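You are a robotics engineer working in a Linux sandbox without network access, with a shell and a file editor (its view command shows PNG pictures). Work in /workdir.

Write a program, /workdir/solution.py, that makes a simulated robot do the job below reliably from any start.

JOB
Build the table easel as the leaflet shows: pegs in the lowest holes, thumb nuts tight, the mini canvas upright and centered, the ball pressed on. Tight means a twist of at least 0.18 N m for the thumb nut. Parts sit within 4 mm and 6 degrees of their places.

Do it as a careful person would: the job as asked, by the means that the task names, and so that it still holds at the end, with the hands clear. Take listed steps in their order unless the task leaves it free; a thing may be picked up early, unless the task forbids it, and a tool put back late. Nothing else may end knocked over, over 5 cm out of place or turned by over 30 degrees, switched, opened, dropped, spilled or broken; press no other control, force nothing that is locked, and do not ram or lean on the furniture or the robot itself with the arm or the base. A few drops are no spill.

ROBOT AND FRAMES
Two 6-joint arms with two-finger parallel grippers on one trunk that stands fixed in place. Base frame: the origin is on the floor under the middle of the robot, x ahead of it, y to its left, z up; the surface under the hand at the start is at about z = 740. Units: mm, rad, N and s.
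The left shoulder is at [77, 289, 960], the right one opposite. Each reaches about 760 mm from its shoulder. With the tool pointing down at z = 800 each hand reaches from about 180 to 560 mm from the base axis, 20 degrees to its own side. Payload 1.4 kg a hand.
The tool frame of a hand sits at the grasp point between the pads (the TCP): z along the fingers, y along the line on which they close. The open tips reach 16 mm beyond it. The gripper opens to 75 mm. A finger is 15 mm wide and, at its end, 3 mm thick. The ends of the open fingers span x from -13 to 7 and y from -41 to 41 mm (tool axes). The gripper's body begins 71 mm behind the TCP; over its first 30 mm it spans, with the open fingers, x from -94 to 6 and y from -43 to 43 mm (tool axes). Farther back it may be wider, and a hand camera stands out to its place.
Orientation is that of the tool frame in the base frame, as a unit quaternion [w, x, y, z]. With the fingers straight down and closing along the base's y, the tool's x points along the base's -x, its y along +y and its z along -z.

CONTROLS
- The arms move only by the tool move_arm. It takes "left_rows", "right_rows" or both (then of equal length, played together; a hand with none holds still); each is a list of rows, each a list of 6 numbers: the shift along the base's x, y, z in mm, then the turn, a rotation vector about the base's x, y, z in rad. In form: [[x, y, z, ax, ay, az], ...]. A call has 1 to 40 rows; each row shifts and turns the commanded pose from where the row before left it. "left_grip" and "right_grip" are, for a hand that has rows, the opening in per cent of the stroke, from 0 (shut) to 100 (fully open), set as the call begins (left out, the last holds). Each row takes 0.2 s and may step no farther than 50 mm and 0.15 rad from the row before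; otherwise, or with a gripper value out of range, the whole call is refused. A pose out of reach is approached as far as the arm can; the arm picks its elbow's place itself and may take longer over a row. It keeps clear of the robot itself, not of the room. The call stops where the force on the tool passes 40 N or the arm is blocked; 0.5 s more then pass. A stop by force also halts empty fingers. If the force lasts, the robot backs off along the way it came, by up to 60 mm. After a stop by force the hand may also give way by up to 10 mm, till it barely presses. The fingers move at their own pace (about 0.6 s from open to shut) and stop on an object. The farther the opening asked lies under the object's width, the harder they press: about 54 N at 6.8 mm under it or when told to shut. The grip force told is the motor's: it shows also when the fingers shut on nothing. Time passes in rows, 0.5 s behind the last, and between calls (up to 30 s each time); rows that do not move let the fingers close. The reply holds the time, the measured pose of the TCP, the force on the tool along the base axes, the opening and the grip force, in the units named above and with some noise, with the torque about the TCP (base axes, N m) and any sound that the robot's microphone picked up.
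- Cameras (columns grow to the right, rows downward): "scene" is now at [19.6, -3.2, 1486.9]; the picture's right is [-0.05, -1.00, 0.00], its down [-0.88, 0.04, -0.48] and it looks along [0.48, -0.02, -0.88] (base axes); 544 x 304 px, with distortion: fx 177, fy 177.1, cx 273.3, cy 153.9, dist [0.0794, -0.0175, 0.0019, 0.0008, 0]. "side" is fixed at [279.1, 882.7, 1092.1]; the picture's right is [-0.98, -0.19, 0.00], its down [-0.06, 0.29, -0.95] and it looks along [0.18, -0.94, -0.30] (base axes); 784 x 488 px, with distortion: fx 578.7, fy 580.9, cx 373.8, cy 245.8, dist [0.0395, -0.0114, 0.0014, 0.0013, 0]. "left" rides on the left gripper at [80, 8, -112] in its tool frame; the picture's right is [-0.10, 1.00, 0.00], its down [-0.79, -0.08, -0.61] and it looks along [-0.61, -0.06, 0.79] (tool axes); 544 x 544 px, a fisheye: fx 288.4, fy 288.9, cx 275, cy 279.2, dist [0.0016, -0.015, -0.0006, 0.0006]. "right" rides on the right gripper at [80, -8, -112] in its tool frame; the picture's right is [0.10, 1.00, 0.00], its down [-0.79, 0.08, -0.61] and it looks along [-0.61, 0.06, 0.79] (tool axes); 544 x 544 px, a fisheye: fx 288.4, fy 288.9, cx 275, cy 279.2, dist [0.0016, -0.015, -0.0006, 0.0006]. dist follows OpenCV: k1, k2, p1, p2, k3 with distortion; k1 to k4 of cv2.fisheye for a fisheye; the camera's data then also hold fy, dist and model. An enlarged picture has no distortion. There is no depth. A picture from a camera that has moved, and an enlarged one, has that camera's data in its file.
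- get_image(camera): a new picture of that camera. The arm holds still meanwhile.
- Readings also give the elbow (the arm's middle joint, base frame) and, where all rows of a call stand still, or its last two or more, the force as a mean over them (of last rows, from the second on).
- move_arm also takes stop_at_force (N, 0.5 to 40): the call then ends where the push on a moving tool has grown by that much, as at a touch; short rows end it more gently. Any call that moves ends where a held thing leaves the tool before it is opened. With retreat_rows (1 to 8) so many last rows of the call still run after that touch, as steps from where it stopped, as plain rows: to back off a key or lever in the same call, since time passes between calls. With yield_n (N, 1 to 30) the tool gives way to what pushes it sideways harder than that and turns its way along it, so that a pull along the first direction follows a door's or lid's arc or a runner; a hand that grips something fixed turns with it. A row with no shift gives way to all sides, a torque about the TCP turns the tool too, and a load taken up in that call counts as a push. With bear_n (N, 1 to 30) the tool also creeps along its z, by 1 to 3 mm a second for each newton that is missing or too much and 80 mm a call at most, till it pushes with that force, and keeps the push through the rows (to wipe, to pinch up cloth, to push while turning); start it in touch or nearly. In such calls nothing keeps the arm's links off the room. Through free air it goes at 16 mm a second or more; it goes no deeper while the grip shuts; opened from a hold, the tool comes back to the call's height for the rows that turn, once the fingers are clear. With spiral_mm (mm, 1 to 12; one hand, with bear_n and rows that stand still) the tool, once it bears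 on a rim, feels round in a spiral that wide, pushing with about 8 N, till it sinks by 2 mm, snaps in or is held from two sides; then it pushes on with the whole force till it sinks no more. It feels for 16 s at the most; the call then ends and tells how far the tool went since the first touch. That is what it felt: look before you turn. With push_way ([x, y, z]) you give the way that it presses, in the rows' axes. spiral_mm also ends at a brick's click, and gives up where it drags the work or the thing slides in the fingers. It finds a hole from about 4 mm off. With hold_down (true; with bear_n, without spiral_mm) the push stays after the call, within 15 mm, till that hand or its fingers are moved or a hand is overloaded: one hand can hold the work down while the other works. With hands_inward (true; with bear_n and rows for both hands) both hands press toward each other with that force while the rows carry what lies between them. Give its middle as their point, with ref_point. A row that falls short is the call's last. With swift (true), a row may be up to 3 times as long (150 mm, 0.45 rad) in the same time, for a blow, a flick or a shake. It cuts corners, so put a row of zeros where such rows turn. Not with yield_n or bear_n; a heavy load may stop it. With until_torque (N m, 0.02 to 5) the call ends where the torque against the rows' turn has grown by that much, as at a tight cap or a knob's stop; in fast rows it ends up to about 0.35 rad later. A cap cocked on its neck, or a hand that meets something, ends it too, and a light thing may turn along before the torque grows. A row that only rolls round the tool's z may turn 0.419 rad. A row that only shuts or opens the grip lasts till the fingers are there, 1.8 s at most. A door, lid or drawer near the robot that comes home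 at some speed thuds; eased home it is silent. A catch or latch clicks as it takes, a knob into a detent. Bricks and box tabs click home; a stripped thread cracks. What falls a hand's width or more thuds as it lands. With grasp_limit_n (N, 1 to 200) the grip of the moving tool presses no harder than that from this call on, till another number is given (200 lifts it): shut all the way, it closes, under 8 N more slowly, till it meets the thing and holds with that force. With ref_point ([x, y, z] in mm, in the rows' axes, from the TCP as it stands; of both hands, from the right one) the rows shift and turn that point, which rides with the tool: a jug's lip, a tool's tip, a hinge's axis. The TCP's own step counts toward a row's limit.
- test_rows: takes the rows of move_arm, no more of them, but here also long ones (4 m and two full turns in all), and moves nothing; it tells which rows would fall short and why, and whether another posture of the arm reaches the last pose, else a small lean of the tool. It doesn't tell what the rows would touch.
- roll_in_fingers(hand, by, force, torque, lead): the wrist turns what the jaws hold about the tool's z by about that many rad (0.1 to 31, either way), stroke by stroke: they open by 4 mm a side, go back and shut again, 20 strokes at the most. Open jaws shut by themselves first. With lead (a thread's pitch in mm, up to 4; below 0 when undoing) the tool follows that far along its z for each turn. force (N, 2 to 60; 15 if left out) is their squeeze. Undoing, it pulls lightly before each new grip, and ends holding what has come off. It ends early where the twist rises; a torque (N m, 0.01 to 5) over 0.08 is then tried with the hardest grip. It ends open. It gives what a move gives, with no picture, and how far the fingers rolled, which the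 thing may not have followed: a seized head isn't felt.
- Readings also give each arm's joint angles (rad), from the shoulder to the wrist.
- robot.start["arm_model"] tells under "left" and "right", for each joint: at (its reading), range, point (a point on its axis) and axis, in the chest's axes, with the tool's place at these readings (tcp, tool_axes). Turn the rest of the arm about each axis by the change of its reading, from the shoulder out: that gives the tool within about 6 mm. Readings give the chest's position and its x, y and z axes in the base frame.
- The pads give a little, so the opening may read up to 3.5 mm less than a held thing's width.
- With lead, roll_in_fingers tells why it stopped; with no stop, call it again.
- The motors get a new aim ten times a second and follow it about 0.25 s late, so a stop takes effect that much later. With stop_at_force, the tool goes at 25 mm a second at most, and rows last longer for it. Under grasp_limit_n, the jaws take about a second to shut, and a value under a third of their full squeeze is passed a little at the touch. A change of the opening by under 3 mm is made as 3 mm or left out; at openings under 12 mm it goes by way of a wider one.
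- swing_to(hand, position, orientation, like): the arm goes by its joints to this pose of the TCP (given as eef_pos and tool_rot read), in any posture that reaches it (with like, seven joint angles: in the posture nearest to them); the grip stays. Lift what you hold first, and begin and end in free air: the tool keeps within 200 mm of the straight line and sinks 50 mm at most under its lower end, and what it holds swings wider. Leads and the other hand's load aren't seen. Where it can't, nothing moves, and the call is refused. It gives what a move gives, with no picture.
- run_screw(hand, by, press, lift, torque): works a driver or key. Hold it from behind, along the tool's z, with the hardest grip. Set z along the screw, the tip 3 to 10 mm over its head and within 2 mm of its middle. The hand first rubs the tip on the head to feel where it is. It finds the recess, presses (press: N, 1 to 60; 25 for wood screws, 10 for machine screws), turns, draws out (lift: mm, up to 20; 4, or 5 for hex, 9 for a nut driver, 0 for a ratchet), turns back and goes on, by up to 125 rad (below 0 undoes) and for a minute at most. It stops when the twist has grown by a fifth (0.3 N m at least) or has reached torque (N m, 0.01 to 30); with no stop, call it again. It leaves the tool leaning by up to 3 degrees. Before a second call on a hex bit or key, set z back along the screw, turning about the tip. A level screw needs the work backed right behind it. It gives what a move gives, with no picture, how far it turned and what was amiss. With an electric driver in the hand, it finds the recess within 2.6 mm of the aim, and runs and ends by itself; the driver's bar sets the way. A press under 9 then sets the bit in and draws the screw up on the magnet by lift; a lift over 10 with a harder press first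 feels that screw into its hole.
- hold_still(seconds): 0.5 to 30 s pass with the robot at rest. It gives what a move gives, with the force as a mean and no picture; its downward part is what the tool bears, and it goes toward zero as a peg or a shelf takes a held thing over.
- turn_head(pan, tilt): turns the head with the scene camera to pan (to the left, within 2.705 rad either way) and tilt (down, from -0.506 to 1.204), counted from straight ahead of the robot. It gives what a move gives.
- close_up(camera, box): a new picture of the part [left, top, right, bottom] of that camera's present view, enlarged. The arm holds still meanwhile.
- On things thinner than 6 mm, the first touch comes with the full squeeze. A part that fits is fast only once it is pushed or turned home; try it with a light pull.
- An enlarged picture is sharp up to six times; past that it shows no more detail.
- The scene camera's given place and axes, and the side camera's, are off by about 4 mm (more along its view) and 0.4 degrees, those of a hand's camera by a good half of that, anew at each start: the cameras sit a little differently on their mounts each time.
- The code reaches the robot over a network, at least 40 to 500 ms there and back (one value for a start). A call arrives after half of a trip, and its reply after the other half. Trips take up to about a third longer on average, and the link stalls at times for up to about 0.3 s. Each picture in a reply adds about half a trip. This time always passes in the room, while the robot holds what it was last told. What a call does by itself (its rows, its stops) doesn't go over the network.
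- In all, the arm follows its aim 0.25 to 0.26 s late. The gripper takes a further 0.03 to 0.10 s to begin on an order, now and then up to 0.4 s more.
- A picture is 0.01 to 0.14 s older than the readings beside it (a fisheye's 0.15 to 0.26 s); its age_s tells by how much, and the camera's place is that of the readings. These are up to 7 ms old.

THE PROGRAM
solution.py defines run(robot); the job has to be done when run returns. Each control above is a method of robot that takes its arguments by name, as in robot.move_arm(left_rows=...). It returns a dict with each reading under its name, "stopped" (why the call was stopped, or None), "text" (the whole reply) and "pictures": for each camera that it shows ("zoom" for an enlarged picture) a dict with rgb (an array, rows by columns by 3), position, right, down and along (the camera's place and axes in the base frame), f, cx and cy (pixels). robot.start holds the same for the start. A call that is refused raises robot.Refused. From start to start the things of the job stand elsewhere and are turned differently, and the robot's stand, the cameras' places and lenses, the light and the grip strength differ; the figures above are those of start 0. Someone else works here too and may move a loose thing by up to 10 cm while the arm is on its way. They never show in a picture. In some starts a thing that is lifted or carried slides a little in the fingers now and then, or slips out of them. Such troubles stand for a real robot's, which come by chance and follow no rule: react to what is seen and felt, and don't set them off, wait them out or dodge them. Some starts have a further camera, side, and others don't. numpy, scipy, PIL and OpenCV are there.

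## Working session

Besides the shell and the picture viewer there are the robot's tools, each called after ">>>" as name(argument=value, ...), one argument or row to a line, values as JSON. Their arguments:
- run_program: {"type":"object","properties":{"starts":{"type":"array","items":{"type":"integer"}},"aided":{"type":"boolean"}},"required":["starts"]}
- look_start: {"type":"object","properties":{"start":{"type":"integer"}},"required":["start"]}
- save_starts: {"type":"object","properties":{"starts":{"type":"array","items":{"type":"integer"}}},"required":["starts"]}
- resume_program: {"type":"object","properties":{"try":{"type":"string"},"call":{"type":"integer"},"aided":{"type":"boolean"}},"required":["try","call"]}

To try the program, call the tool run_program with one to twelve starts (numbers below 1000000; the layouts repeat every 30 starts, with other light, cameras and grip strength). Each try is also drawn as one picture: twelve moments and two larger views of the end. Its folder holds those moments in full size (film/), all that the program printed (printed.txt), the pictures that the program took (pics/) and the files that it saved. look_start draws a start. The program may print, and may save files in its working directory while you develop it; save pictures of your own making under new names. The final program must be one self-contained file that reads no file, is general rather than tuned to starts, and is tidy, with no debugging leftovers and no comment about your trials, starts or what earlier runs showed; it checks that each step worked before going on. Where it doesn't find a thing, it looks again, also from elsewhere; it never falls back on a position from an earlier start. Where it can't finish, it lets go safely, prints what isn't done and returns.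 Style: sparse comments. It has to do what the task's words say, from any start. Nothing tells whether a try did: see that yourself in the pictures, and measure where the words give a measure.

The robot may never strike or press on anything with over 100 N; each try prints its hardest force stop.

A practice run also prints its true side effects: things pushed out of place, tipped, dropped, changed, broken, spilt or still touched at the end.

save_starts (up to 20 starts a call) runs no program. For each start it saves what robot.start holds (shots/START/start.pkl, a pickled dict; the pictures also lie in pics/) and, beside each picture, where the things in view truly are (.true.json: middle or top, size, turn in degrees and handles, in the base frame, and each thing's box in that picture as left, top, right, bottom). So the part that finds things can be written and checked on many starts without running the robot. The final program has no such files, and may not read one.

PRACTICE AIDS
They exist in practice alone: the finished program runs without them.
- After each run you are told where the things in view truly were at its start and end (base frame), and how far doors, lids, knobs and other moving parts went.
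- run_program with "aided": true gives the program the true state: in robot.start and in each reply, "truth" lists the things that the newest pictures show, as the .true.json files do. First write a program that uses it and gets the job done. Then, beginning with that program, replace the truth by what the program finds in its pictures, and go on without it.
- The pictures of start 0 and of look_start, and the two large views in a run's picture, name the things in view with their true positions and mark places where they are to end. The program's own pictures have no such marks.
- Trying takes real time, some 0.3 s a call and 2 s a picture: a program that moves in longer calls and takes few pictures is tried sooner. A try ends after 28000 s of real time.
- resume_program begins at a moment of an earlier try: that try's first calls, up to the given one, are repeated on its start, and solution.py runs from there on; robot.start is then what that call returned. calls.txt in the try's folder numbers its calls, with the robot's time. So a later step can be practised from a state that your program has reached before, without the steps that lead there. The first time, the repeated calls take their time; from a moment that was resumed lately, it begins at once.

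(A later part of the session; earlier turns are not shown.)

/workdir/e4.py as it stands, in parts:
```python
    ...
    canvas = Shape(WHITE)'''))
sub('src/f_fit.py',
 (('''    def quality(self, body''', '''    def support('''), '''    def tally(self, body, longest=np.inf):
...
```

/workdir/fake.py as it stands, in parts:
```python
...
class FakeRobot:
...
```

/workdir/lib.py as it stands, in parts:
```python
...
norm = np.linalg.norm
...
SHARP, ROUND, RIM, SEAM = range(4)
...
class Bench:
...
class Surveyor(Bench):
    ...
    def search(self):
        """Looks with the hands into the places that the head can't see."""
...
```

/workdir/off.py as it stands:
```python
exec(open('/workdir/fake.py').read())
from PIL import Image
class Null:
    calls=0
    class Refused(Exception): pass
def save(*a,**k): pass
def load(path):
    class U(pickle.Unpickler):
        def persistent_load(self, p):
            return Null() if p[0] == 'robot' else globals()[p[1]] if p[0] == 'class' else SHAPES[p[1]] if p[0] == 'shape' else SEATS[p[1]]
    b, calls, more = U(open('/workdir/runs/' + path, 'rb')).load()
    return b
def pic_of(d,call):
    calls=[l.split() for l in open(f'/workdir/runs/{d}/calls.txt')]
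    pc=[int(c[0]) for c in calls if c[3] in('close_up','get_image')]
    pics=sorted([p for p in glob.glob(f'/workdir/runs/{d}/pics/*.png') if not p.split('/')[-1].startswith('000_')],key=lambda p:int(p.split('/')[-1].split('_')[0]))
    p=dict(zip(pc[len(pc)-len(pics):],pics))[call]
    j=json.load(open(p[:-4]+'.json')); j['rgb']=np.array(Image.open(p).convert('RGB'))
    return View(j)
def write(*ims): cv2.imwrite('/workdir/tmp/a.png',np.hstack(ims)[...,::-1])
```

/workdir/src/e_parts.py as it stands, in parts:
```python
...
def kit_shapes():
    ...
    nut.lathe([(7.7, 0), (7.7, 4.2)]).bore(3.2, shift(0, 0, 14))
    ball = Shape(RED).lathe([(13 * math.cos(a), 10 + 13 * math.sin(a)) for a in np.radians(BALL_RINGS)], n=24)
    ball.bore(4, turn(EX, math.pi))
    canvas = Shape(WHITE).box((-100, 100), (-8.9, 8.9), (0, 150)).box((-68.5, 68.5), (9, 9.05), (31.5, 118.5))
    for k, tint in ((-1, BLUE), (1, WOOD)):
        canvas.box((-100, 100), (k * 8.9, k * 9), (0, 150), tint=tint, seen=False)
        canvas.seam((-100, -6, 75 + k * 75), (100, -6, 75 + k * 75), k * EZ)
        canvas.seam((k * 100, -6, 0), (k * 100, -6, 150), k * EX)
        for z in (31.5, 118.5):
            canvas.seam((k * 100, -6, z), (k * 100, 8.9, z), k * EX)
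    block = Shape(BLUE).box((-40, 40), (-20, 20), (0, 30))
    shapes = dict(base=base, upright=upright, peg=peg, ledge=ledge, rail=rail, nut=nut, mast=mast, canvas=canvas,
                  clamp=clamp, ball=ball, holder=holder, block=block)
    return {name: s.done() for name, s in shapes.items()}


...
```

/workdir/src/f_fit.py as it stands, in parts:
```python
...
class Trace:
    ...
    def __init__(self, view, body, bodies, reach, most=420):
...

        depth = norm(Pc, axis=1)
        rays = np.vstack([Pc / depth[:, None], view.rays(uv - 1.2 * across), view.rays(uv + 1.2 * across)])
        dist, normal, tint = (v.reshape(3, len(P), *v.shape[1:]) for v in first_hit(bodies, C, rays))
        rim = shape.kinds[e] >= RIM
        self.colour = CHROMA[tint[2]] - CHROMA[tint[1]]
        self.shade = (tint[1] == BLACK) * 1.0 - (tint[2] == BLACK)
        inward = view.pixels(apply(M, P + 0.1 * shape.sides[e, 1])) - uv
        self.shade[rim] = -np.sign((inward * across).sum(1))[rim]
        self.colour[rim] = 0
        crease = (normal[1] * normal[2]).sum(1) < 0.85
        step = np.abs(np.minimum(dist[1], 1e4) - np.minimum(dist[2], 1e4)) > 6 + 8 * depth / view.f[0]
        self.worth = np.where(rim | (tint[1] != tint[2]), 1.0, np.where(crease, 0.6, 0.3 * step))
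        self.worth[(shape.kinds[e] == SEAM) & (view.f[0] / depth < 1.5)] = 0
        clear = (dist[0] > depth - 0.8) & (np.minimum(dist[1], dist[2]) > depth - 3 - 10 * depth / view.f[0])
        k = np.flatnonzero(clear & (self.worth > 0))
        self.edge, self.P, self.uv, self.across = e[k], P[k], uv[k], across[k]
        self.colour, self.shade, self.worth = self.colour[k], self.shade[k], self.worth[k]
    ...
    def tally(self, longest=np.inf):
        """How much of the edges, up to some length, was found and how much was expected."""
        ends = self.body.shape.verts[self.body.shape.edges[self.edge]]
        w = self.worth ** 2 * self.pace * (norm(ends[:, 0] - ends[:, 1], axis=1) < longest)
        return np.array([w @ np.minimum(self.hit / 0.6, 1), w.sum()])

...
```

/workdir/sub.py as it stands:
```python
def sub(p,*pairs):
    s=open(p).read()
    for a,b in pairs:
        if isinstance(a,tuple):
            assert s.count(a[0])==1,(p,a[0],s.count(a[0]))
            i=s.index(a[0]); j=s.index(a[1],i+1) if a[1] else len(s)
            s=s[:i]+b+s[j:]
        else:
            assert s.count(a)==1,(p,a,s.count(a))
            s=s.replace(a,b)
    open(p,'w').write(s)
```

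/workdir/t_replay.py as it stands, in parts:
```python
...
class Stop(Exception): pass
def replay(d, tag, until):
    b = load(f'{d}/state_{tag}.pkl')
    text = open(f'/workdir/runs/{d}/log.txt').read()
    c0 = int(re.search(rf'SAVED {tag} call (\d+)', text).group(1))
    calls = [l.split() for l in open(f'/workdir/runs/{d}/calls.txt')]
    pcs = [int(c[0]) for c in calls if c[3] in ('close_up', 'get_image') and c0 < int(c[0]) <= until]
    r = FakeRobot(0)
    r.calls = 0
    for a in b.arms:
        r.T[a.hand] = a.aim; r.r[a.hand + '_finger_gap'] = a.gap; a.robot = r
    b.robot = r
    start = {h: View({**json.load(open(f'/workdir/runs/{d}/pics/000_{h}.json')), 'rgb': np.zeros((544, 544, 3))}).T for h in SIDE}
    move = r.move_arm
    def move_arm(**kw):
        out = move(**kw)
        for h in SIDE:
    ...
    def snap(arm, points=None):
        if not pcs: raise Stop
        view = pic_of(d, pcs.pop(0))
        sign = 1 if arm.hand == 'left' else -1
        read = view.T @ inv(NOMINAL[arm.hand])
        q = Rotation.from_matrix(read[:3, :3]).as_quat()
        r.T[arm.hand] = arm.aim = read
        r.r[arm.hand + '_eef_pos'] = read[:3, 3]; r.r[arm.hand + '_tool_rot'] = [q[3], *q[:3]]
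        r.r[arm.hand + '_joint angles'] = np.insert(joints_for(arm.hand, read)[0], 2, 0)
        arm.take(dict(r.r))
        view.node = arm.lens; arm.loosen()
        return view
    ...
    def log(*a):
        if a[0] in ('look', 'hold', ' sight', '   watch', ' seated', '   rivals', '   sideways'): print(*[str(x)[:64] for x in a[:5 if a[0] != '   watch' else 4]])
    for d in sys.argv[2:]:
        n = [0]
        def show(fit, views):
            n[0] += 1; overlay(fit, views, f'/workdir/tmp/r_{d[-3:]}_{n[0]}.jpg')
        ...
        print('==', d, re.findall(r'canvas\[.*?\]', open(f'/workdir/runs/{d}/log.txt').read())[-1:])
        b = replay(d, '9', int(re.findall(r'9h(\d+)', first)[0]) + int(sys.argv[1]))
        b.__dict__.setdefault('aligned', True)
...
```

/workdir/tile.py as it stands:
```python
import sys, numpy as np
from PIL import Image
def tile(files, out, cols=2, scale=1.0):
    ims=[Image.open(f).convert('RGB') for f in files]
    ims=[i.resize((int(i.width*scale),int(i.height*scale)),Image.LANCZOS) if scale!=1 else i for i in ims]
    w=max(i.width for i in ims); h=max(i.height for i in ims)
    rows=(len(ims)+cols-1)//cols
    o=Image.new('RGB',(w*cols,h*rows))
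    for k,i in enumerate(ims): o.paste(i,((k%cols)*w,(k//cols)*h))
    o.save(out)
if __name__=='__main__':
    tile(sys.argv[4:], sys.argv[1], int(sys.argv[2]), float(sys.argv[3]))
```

```bash
cd /workdir && python - <<'EOF'
from sub import sub
sub('t_replay.py',
 ("""        if not pcs: raise Stop
        view = pic_of(d, pcs.pop(0))
""", """        who = sys._getframe(1).f_code.co_name
        if who == 'find_hold':
            if len(pcs) > 2 + extra: last[0] = pcs.pop(0)
            c = last[0]
        else:
            while who != 'look_at' and len(pcs) > 2 + extra: pcs.pop(0)
            if not pcs: raise Stop
            c = pcs.pop(0)
        view = pic_of(d, c)
"""),
 ("def replay(d, tag, until):", "def replay(d, tag, until, extra=0):\n    last = [0]"))
sub('src/f_fit.py',
 ("""        w = self.worth ** 2 * self.pace * (norm(ends[:, 0] - ends[:, 1], axis=1) < longest)
""", """        counts = (norm(ends[:, 0] - ends[:, 1], axis=1) < longest) & (self.body.shape.kinds[self.edge] != SEAM)
        w = self.worth ** 2 * self.pace * counts
"""),
 ("""        self.shade[rim] = -np.sign((inward * across).sum(1))[rim]
""", """        self.shade[rim] = -(np.sign((inward * across).sum(1)) * np.where(shape.kinds[e] == SEAM, 3, 1))[rim]
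"""))
sub('t_replay.py', ("        b = replay(d, '9',", """        fit0 = Bench.fit
        def fit1(self, views, targets, reach, rounds=3):
            f = FIT0(self, views, targets, reach, rounds)
            if len(views) == 1 and reach <= 4: show(f, views)
            return f
        Bench.fit = fit1
        b = replay(d, '9',"""), ("    for d in sys.argv[2:]:", "    FIT0 = Bench.fit\n    for d in sys.argv[2:]:"))
EOF
cat src/[a-y]_*.py > lib.py; python t_replay.py 0 061_start114 061_start118 052_start62; ls tmp/r_*; python tile.py tmp/a.png 4 0.7 tmp/r_114_{1,2,3,4}.jpg tmp/r_t62_{1,2,3,4}.jpg
```

```text
== 061_start114 ['canvas[-21,2,-1]']
look canvas 0.83 [1.02] [ 2.76 -0.4   0.    0.    0.   -0.07]
look canvas 0.86 [0.93] [ 2.83 -0.02  0.    0.    0.    0.7 ]
hold canvas 0.76 [-2.13 -0.04 -0.62 -0.01 -0.59  0.22] 17.4
hold canvas 0.91 [-0.38 -0.03 -2.98  0.    0.42  0.24] 17.4
   watch canvas 0.7 [('canvas', 0.76), ('base', 0.86), ('upright', 0.9), ('upright',
 sight [-13.69   1.74  19.64  -0.04   0.76   0.65] at 8 [-0.5  0.9 -0.5]
  end 
== 061_start118 ['canvas[-4,3,-1]']
look canvas 0.95 [1.16] [2.27 1.77 0.   0.   0.   0.05]
look canvas 0.97 [1.29] [-0.96  0.23  0.    0.    0.    0.19]
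hold canvas 0.94 [ 1.08  0.   -6.01 -0.14  0.49 -0.05] 17.4
hold canvas 0.82 [-0.1   0.16 -0.03 -0.41  0.01 -0.11] 17.4
   watch canvas 0.75 [('canvas', 0.75), ('base', 0.92), ('upright', 0.91), ('upright'
 sight [-8.12  0.75 28.25 -1.27  0.3  -0.27] at 8 [-0.5  0.9 -0.5]
  end 
== 052_start62 ['canvas[0,4,-1]']
look canvas 0.97 [1.29] [-3.59 -0.1   0.    0.    0.    0.11]
look canvas 0.96 [1.17] [-0.83 -0.03  0.    0.    0.    0.21]
hold canvas 0.9 [-2.1   0.01 -5.89  0.01 -0.64  0.05] 17.4
hold canvas 0.9 [ 0.64  0.19 -0.63  0.28  0.83 -0.03] 17.4
   watch canvas 0.83 [('canvas', 0.85), ('base', 0.85), ('upright', 0.9), ('upright',
 sight [ 5.53  2.31 26.82  0.09  0.17 -0.17] at 8 [-0.5  0.9 -0.5]
  end 
tmp/r_113_1.jpg
tmp/r_114_1.jpg
tmp/r_114_2.jpg
tmp/r_114_3.jpg
tmp/r_114_4.jpg
tmp/r_114_5.jpg
tmp/r_118_1.jpg
tmp/r_118_2.jpg
tmp/r_118_3.jpg
tmp/r_118_4.jpg
tmp/r_118_5.jpg
tmp/r_121_1.jpg
tmp/r_t43_1.jpg
tmp/r_t61_1.jpg
tmp/r_t62_1.jpg
tmp/r_t62_2.jpg
tmp/r_t62_3.jpg
tmp/r_t62_4.jpg
tmp/r_t62_5.jpg
tmp/r_t64_1.jpg
tmp/r_t66_1.jpg
tmp/r_t67_1.jpg
tmp/r_t69_1.jpg
tmp/r_t71_1.jpg
tmp/r_t73_1.jpg
tmp/r_t74_1.jpg
tmp/r_t76_1.jpg
tmp/r_t78_1.jpg
tmp/r_t82_1.jpg
tmp/r_t83_1.jpg
tmp/r_t83_2.jpg
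tmp/r_t84_1.jpg
tmp/r_t88_1.jpg
tmp/r_t91_1.jpg
tmp/r_t92_1.jpg
```

View /workdir/tmp/a.png

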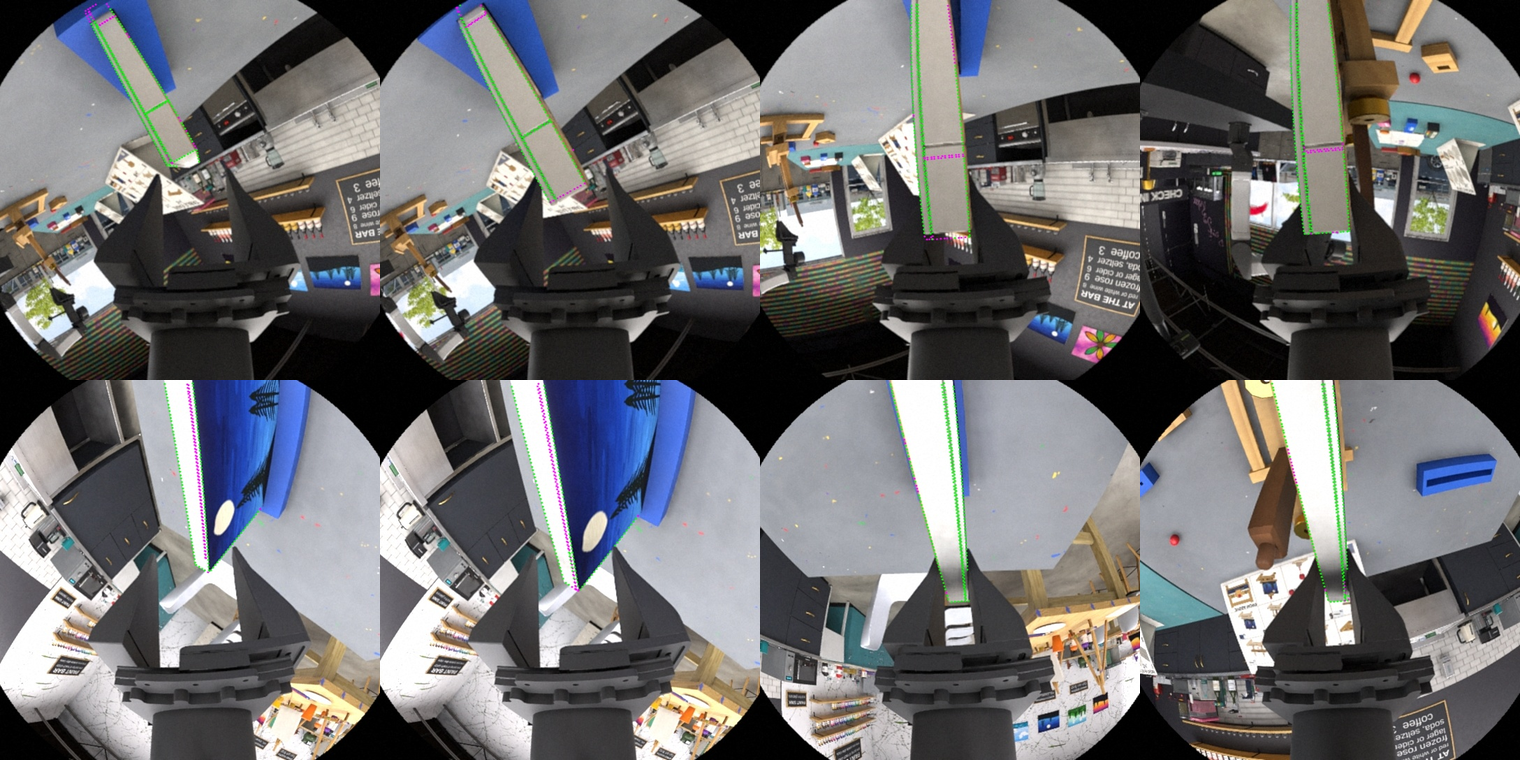

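```bash
cd /workdir && sed -i 's/for z in (31.5, 118.5):/for z in (33, 117):/' src/e_parts.py && cat src/[a-y]_*.py > lib.py; python t_replay.py 0 061_start114 061_start118; python tile.py tmp/b.png 2 1 tmp/r_114_{2,4}.jpg;  python tile.py tmp/a.png 1 1 tmp/b.png tmp/r_118_5.jpg
```

```text
== 061_start114 ['canvas[-21,2,-1]']
look canvas 0.78 [0.88] [ 2.86 -0.65  0.    0.    0.   -0.22]
look canvas 0.9 [1.15] [ 2.86 -0.23  0.    0.    0.    0.57]
hold canvas 0.74 [-2.18 -0.03 -1.34 -0.04 -0.76  0.22] 17.4
hold canvas 0.89 [-0.65 -0.01 -2.2  -0.03  0.38  0.23] 17.4
   watch canvas 0.82 [('canvas', 0.86), ('base', 0.87), ('upright', 0.9), ('upright',
 sight [-13.15   1.87  19.68   0.06   0.98   1.14] at 8 [-0.5  0.9 -0.5]
  end 
== 061_start118 ['canvas[-4,3,-1]']
look canvas 0.95 [1.16] [2.27 1.77 0.   0.   0.   0.05]
look canvas 0.97 [1.29] [-0.96  0.23  0.    0.    0.    0.19]
hold canvas 0.94 [ 1.08  0.   -6.01 -0.14  0.49 -0.05] 17.4
hold canvas 0.82 [-0.1   0.16 -0.03 -0.41  0.01 -0.11] 17.4
   watch canvas 0.75 [('canvas', 0.75), ('base', 0.92), ('upright', 0.91), ('upright'
 sight [-8.12  0.75 28.25 -1.27  0.3  -0.27] at 8 [-0.5  0.9 -0.5]
  end 
```

View /workdir/tmp/a.png

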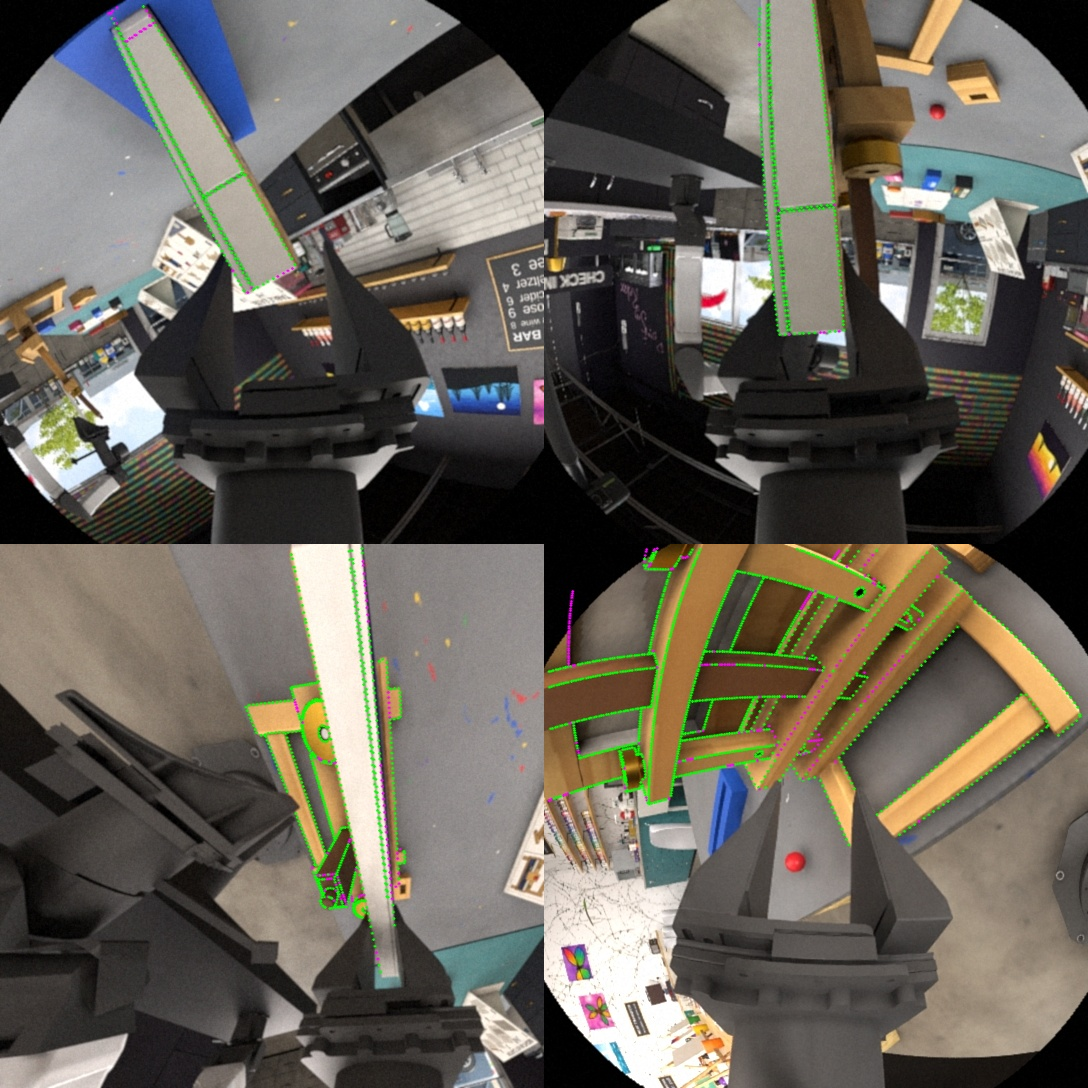

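```bash
cd /workdir && python - <<'EOF'
from sub import sub
sub('t_replay.py',
 ("def replay(d, tag, until, extra=0):", "def replay(d, tag, first, until):"),
 ("    r = FakeRobot(0)\n", "    extra = sum(c > first for c in pcs)\n    r = FakeRobot(0)\n"),
 ("b = replay(d, '9', int(re.findall(r'9h(\\d+)', first)[0]) + int(sys.argv[1]))", """first = int(re.findall(r'9h(\\d+)', first)[0])
        done = int(re.search(r'SAVED 10 call (\\d+)', open(f'/workdir/runs/{d}/log.txt').read()).group(1))
        b = replay(d, '9', first, min(done, first + int(sys.argv[1])))"""))
EOF
python t_replay.py 30 061_start118 061_start114 | cut -c1-100;  python tile.py tmp/a.png 1 1 tmp/r_118_8.jpg tmp/r_118_9.jpg
```

```text
== 061_start118 ['canvas[-4,3,-1]']
look canvas 0.95 [1.16] [2.27 1.77 0.   0.   0.   0.05]
look canvas 0.97 [1.29] [-0.96  0.23  0.    0.    0.    0.19]
hold canvas 0.94 [ 1.08  0.   -6.01 -0.14  0.49 -0.05] 17.4
hold canvas 0.82 [-0.1   0.16 -0.03 -0.41  0.01 -0.11] 17.4
   watch canvas 0.75 [('canvas', 0.75), ('base', 0.92), ('upright', 0.91), ('upright'
 sight [-8.12  0.75 28.25 -1.27  0.3  -0.27] at 8 [-0.5  0.9 -0.5]
   watch canvas 0.58 [('canvas', 0.69), ('base', 0.91), ('upright', 0.93), ('upright'
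 sight [ 0.45 -3.8  11.52 -1.21 -0.21 -0.22] at 8 [-0.5  0.9 -0.5]
   watch canvas 0.62 [('canvas', 0.66), ('base', 0.9), ('upright', 0.92), ('upright',
 sight [ 0.71 -0.11 12.56  0.26 -1.   -0.32] at 8 [-0.5  0.9 -0.5]
   watch canvas 0.61 [('canvas', 0.68), ('base', 0.9), ('upright', 0.93), ('upright',
 sight [ 0.86 -1.71  6.32 -0.8   0.48  0.01] at 8 [-0.5  0.9 -0.5]
   watch canvas 0.61 [('canvas', 0.66), ('base', 0.89), ('upright', 0.93), ('upright'
 sight [-0.08 -1.5   6.61 -0.19  0.06  0.09] at 8 [-0.5  0.9 -0.5]
   watch canvas 0.64 [('canvas', 0.66), ('base', 0.89), ('upright', 0.92), ('upright'
 sight [-0.27  0.16 10.49  0.31  0.05  0.22] at 8 [-0.5  0.9 -0.5]
   watch canvas 0.61 [('canvas', 0.65), ('base', 0.89), ('upright', 0.93), ('upright'
 sight [-0.52 -0.03  6.52 -0.16  0.11 -0.1 ] at 8 [-0.5  0.9 -0.5]
   watch canvas 0.6 [('canvas', 0.65), ('base', 0.89), ('upright', 0.92), ('upright'
 sight [-1.12 -0.18  6.61 -0.16  0.36 -0.05] at 8 [-0.5  0.9 -0.5]
  end 
== 061_start114 ['canvas[-21,2,-1]']
look canvas 0.78 [0.88] [ 2.86 -0.65  0.    0.    0.   -0.22]
look canvas 0.9 [1.15] [ 2.86 -0.23  0.    0.    0.    0.57]
hold canvas 0.74 [-2.18 -0.03 -1.34 -0.04 -0.76  0.22] 17.4
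hold canvas 0.89 [-0.65 -0.01 -2.2  -0.03  0.38  0.23] 17.4
   watch canvas 0.82 [('canvas', 0.86), ('base', 0.87), ('upright', 0.9), ('upright',
 sight [-13.15   1.87  19.68   0.06   0.98   1.14] at 8 [-0.5  0.9 -0.5]
   watch canvas 0.89 [('canvas', 0.89), ('base', 0.85), ('upright', 0.65), ('upright'
 sight [-19.83   0.33  10.69  -0.13   0.11   0.32] at 8 [-0.5  0.9 -0.5]
   watch canvas 0.84 [('canvas', 0.88), ('base', 0.85), ('upright', 0.82), ('upright'
 sight [-20.58   0.68   3.18   0.23   0.07  -0.06] at 8 [-0.5  0.9 -0.5]
   watch canvas 0.86 [('canvas', 0.89), ('base', 0.84), ('upright', 0.79), ('upright'
 sight [-20.6    0.66   3.19   0.28   0.06  -0.07] at 8 [-0.5  0.9 -0.5]
   watch canvas 0.85 [('canvas', 0.88), ('base', 0.82), ('upright', 0.81), ('upright'
 sight [-21.01   0.25   0.71   0.36   0.07  -0.32] at 8 [-0.5  0.9 -0.5]
   watch canvas 0.85 [('canvas', 0.89), ('base', 0.82), ('upright', 0.8), ('upright',
 sight [-21.06   0.34   0.7    0.47   0.1   -0.33] at 10 [-0.5  0.9 -0.5]
   watch canvas 0.09 [('canvas', 0.14), ('base', 0.79), ('upright', 0.36), ('upright'
   watch canvas 0.31 [('canvas', 0.31), ('base', 0.78), ('upright', 0.36), ('upright'
  end the canvas can't be made out at the easel
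```

View /workdir/tmp/a.png

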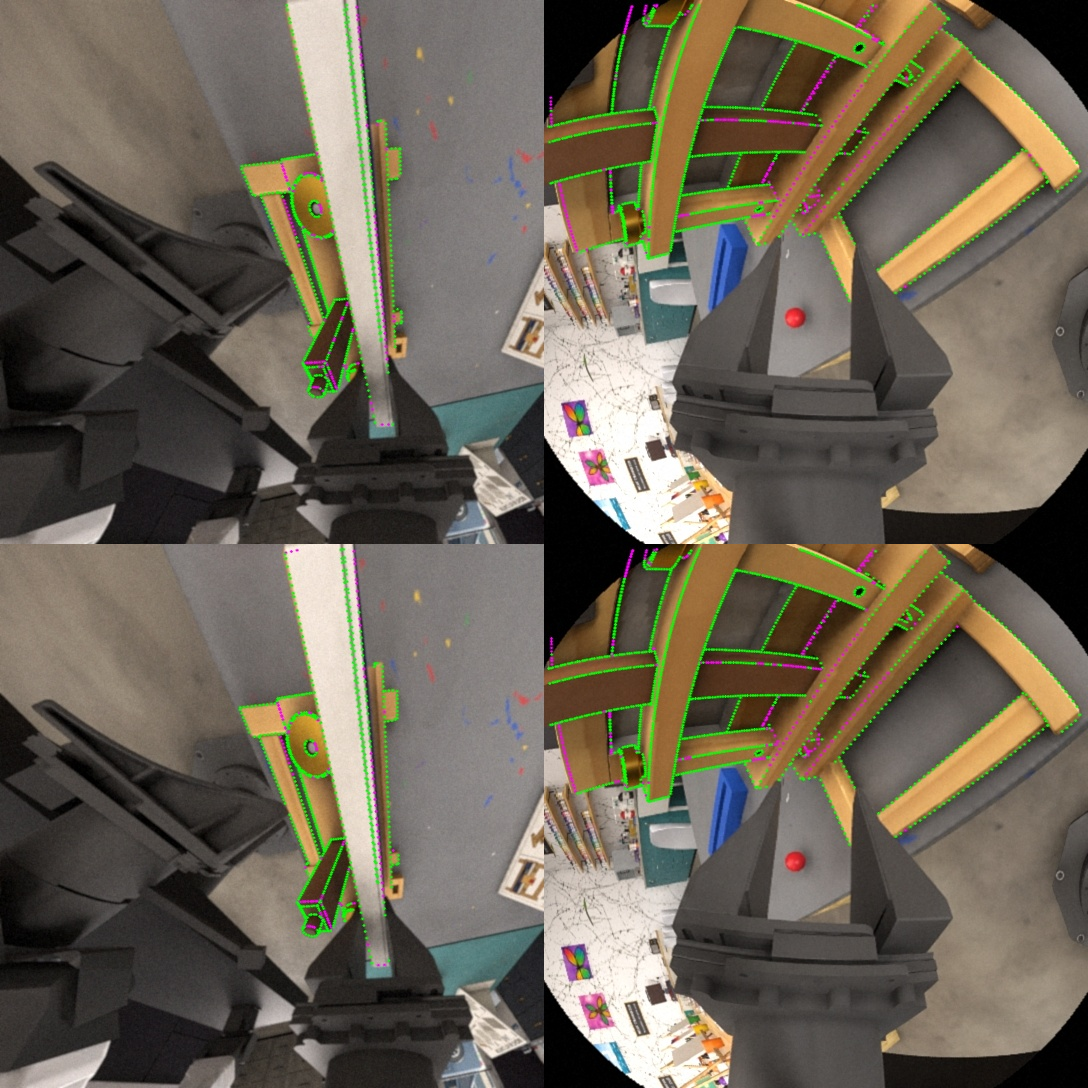

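```bash
cd /workdir && cat > t_tmp.py <<'EOF'
exec(open('/workdir/off.py').read())
calls=[l.split() for l in open('/workdir/runs/061_start118/calls.txt')]
pcs=[int(c[0]) for c in calls if c[3] in('close_up','get_image') and 739<int(c[0])<775]; print(pcs)
a=pic_of('061_start118',pcs[7]).rgb[0:290,0:420]
o=cv2.imread('/workdir/tmp/r_118_9.jpg')[0:290,544:964,::-1]
ims=[cv2.resize((255*(x/255.)**0.7).astype(np.uint8),None,fx=2.6,fy=2.6,interpolation=cv2.INTER_CUBIC) for x in (a,o)]
write(np.vstack(ims))
EOF
python t_tmp.py
```

```text
[743, 744, 746, 747, 749, 750, 752, 753, 758, 759, 761, 762, 764, 765, 770, 771, 773, 774]
```

View /workdir/tmp/a.png

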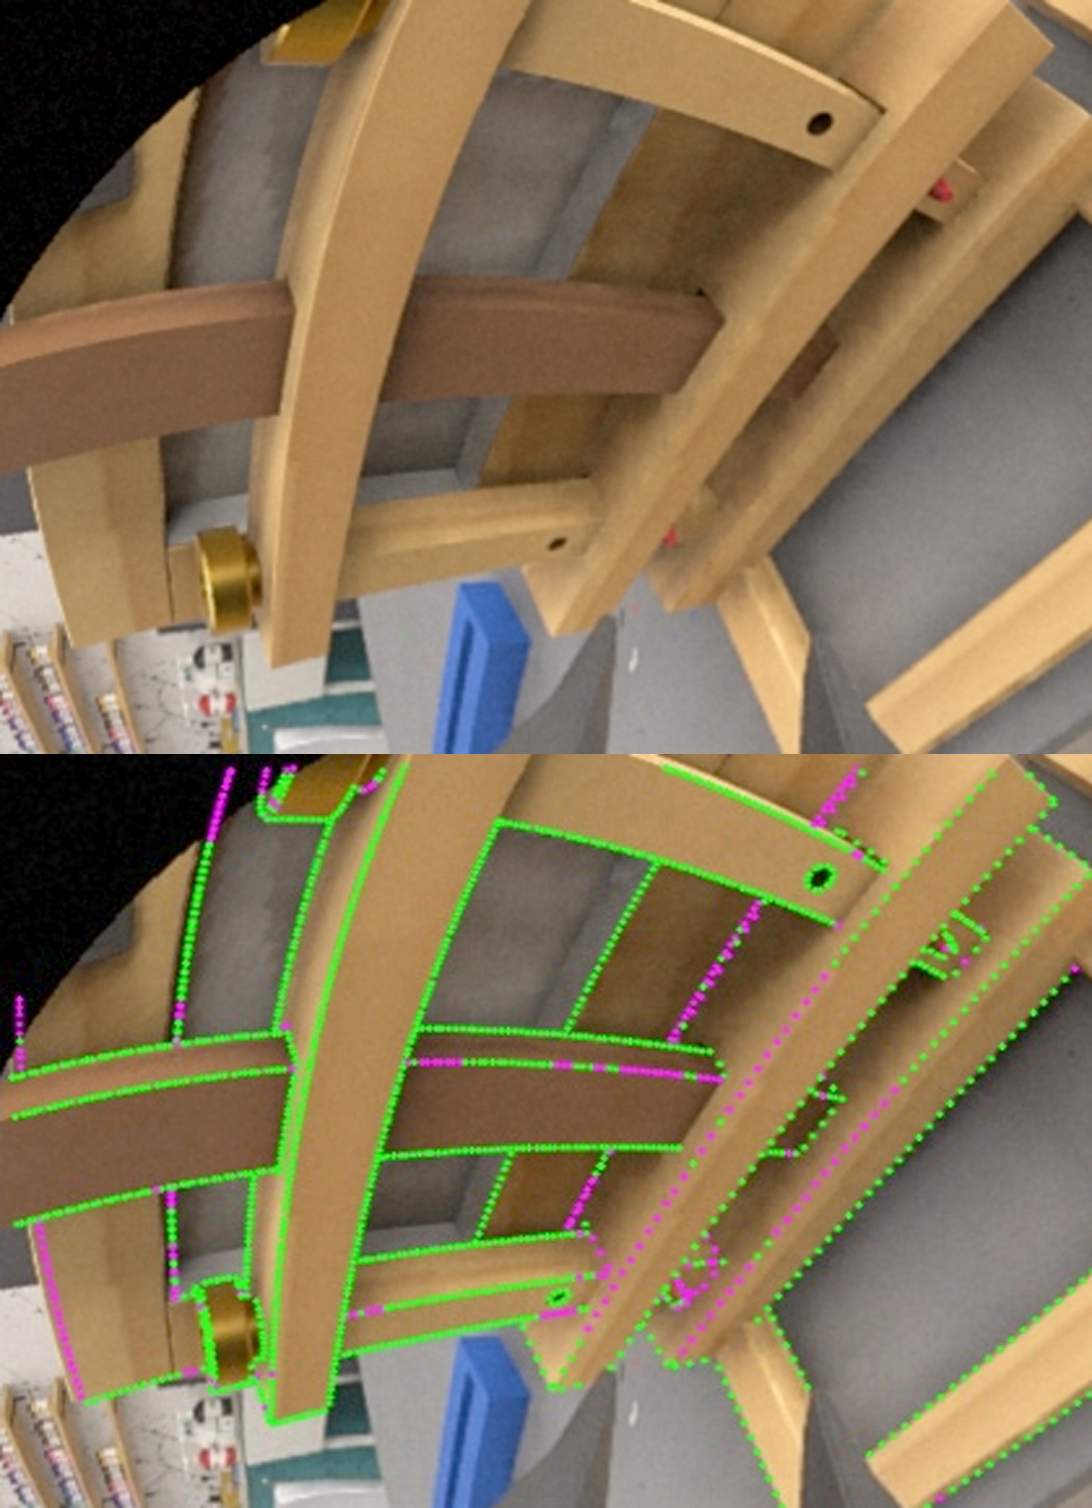

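```bash
cd /workdir && python - <<'EOF'
import glob,re,collections
import numpy as np
rows=[]; miss=collections.Counter(); n=0
for f in sorted(glob.glob('runs/0[4-6]*/log.txt')):
    t=open(f).read()
    cl=[l for l in t.split('\n') if l.startswith('CLOCK')]
    if not any(l.startswith('CLOCK 11') for l in cl) or not any(l.startswith('CLOCK 2 ') for l in cl): continue
    n+=1
    h=[[],[]]
    for l in cl:
        v=re.findall(r'\[(-?\d+),(-?\d+),(-?\d+)\]',l)
        for k in (0,1):
            if len(v)>2+k and int(l.split()[1])<=11: h[k].append(int(v[2+k][1]))
    for k in (0,1):
        if h[k]: rows.append((h[k][-1],f,k,h[k]))
    step=None; c=0
    for l in t.split('\n'):
        if l.startswith('MISS'): c+=1
        if l.startswith('CLOCK'):
            if c: miss[l.split()[2]]+=1; print('miss',f[5:17],l.split()[2],c,end='; ')
            c=0
print(); print(n,miss)
print(collections.Counter(r[0] for r in rows))
for r in sorted(rows)[:14]: print(r)
print(np.mean([r[3][-9:] for r in rows if len(r[3])>=9],0).round(2))
EOF
cat src/l_nut.py
```

```text
miss 047_start15/ nut 1; miss 047_start17/ canvas 1; miss 047_start32/ ledge 1; miss 047_start39/ ledge 1; miss 052_start61/ ledge 1; miss 052_start61/ rail 1; miss 052_start62/ rail 1; miss 052_start64/ nut 1; miss 052_start66/ nut 1; miss 052_start67/ peg 1; miss 052_start71/ ledge 1; miss 052_start78/ canvas 1; miss 061_start118 canvas 5; miss 061_start121 rail 5; miss 061_start83/ rail 1; miss 061_start92/ nut 1; miss 061_start92/ canvas 1; 
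30 Counter({'nut': 4, 'canvas': 4, 'ledge': 4, 'rail': 4, 'peg': 1})
Counter({-1: 26, -2: 21, 0: 9, -3: 3, -4: 1})
(-4, 'runs/061_start118/log.txt', 1, [-1, -2, -2, -1, -3, -3, -4, -4, -4])
(-3, 'runs/047_start39/log.txt', 1, [-1, -1, -1, 0, -3, -3, -3, -3, -3])
(-3, 'runs/061_start88/log.txt', 1, [-1, -2, -2, -2, -3, -3, -3, -3, -3])
(-3, 'runs/061_start92/log.txt', 1, [0, -1, 0, 0, -2, -2, -2, -2, -3])
(-2, 'runs/047_start12/log.txt', 0, [-1, -1, -2, -2, -1, -1, -2, -2, -2, -2])
(-2, 'runs/047_start12/log.txt', 1, [0, -1, -1, -1, -2, -2, -2, -2, -2])
(-2, 'runs/047_start15/log.txt', 1, [1, 0, 0, -1, -2, -2, -2, -2, -2])
(-2, 'runs/047_start30/log.txt', 0, [-1, -1, -1, -2, -2, -2, -1, -2, -2, -2])
(-2, 'runs/047_start30/log.txt', 1, [0, -1, -1, -2, -2, -2, -2, -2, -2])
(-2, 'runs/047_start32/log.txt', 0, [-1, -1, -1, -1, -1, -2, -2, -2, -2, -2])
(-2, 'runs/052_start61/log.txt', 0, [0, 0, 0, 0, -1, -2, -2, -2, -2, -2])
(-2, 'runs/052_start62/log.txt', 1, [0, -1, -1, -2, -2, -2, -2, -2, -2])
(-2, 'runs/052_start66/log.txt', 0, [-1, -1, -1, -1, -1, -1, -2, -2, -2, -2])
(-2, 'runs/052_start67/log.txt', 0, [-1, -1, -2, -1, -2, -2, -2, -2, -2, -2])
[-0.42 -1.17 -0.82 -1.1  -1.32 -1.32 -1.4  -1.38 -1.35]


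# ---------------------------------------------------------------- the thumb nuts and the ball

NOTCH = 7.5 * DEG
KNOB_PITCHES = np.arange(-6, 7) * NOTCH
KNOB_GRIPS = np.array([frame((0, 0, 13), rot(EY * a) @ -EZ, EY) @ shift(z=-PAD) for a in KNOB_PITCHES])
KNOB_GAP, TWIST = 37.0, 0.28


class Fastener(Fitter):
    def knob_frame(self, seat):
        return pose(self.seated[seat].world()[:3, 3], self.beam()[:3, :3])

    def stroke_plan(self, seat, wanted):
        """The arm, the grip and the angle of the longest stroke round a knob's axis, up to the notches wanted."""
        grips = np.array([turn(EZ, -a * NOTCH) for a in range(48)]) @ KNOB_GRIPS[:, None]
        T = self.knob_frame(seat) @ grips
        runs = np.stack([T, T @ shift(z=-30)], 2)
        bodies = [t for t in self.things if t is not self.seated[seat]] + self.fixtures
        plans = []
        for arm in self.arms:
            q, room = arm.joints(runs)
            ok = (room > (0.12, 0.05)).all(-1) & (np.abs(q - np.roll(q, 1, 1)).max((2, 3)) < 0.35)
            ok[ok] = self.room_cost(arm, runs[ok], np.full(ok.sum(), KNOB_GAP + 3), bodies) < 3
            notches = np.cumprod([np.roll(ok, -k, 1) for k in range(wanted + 1)], 0).sum(0) - 1
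            merit = notches - 2 * np.abs(KNOB_PITCHES + 2 * NOTCH)[:, None] + np.clip(room[..., 0], 0, 0.5)
            best = np.unravel_index(merit.argmax(), merit.shape)
            plans.append((merit[best], arm, grips[best], notches[best] * NOTCH))
        return max(plans, key=lambda p: p[0])[1:]

    def straddle(self, seat, wanted):
        """Sets open fingers round a knob that has been put on."""
        arm, grip, span = self.stroke_plan(seat, wanted)
        log("STROKE", arm.hand, span / DEG)
        if span < min(2, wanted - 1) * NOTCH:
            raise Trouble(f"no hand can work the {seat.kind}")
        self.park(self.other(arm))
        self.go(arm, arm.joints(self.knob_frame(seat) @ grip @ shift(z=-30))[0], KNOB_GAP + 3)
        for back in (12, 0):
            self.find_seated(arm, seat)
            arm.slide(self.knob_frame(seat) @ grip @ shift(z=-back), 6, trust=0.4)
        return arm, grip, span

    def wind(self, arm, seat, grip, angle, pace=NOTCH, **options):
        """Swings the hand round the stud to that angle from the start of its stroke."""
        W = self.knob_frame(seat) @ shift(z=-1)
        now = 1.5 - wrap(yaw_of(inv(W) @ arm.T @ inv(grip)) + 1.5)
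        angles = np.linspace(now, angle, int(abs(angle - now) / pace) + 2)[1:]
        return arm.trace([W @ turn(EZ, -a) @ grip for a in angles], 1, 3, **options)

    def tighten(self, seat):
        """Runs the nut down in long strokes, then makes it tight in a slow one that stops at the twist."""
        arm, grip, span = self.straddle(seat, 21)
        turned, unseen, snug = 0.0, 0.0, False
        while turned < 60:
            angle, pace, stop = (min(span, 26 * DEG), 1.5 * DEG, TWIST) if snug else (span, NOTCH, TWIST / 2)
            reply = self.wind(arm, seat, grip, angle, pace, gap=0, trust=0, until_torque=stop)
            twist = np.dot(reply[arm.hand + "_wrist_torque"], self.beam()[:3, 2])
            met, gripped = "torque" in (arm.stopped or ""), 21 < arm.gap < 28
            log("  stroke", snug, met, round(twist, 2), arm.gap, arm.force)
            if not gripped or arm.stopped and not met:
                self.seated[seat].doubted = True
                raise Trouble("the fingers lost the nut")
            tight, snug = snug and (met or twist > TWIST + 0.04), met or twist > 0.2
            self.wind(arm, seat, grip, 0, gap=KNOB_GAP, trust=0.3)
            turned, unseen = turned + angle, unseen + angle
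            if unseen > 7 or snug:
                unseen = 0.0
                self.find_seated(arm, seat, RIVALS[:3] if tight else ())
                if tight and self.height(seat) < 2.2:
                    self.fastened.add(seat)
                    return self.withdraw(arm)
        raise Trouble("the nut doesn't get tight")

    def press(self, seat):
        """Pushes the ball till it snaps on, keeping the hand on the mast's line as the arm bends."""
        arm, grip, _ = self.straddle(seat, 1)
        for most in (18, 26, 33):
            arm.set_gap(0)
            T, way, depth, snapped = arm.T, self.way_out(seat), 0, False
            while 21 < arm.gap < 28 and depth < 50 and not (snapped or arm.stopped or arm.force @ way > most):
                depth += 2
                snapped = "snap" in arm.trace([moved(T, -way * depth)], trust=0.8, pushing=way)["text"]
                log("  press", depth, arm.force, snapped)
            if not arm.stopped:
                arm.trace(line(moved(T, -way * depth), moved(T, -way), 5), trust=0)
            arm.set_gap(KNOB_GAP)
            if snapped:
                self.fastened.add(seat)
                self.straighten(arm, seat, grip)
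                return self.withdraw(arm)
            self.find_seated(arm, seat)
            arm.slide(T, 3, trust=1)
        self.seated[seat].doubted = True
        raise Trouble("the ball doesn't snap on")

    def straighten(self, arm, seat, grip):
        """Draws the frame forward by the ball, held lightly, and eases it back, so that it sags less in its sockets."""
        self.find_seated(arm, seat)
        arm.slide(self.knob_frame(seat) @ grip, 6, trust=0.4)
        way, back = self.way_out(seat), self.beam()[:3, 1]
        lean = apply(self.guide(seat), seat.lead) - apply(self.beam(), seat.lead)
        upright = moved(arm.T, (lean @ way) * way - lean)
        log("  LEAN", self.beam()[:3, :3].T @ lean)
        try:
            arm.play([STILL] * 8, 0, grasp_limit_n=6)
            for forward in (15, 1):
                arm.slide(moved(upright, -forward * back), 2, trust=0)
                log("  drawn", self.beam()[:3, :3].T @ (arm.T - upright)[:3, 3], arm.gap, arm.force)
        finally:
            arm.set_gap(KNOB_GAP, grasp_limit_n=200)
```

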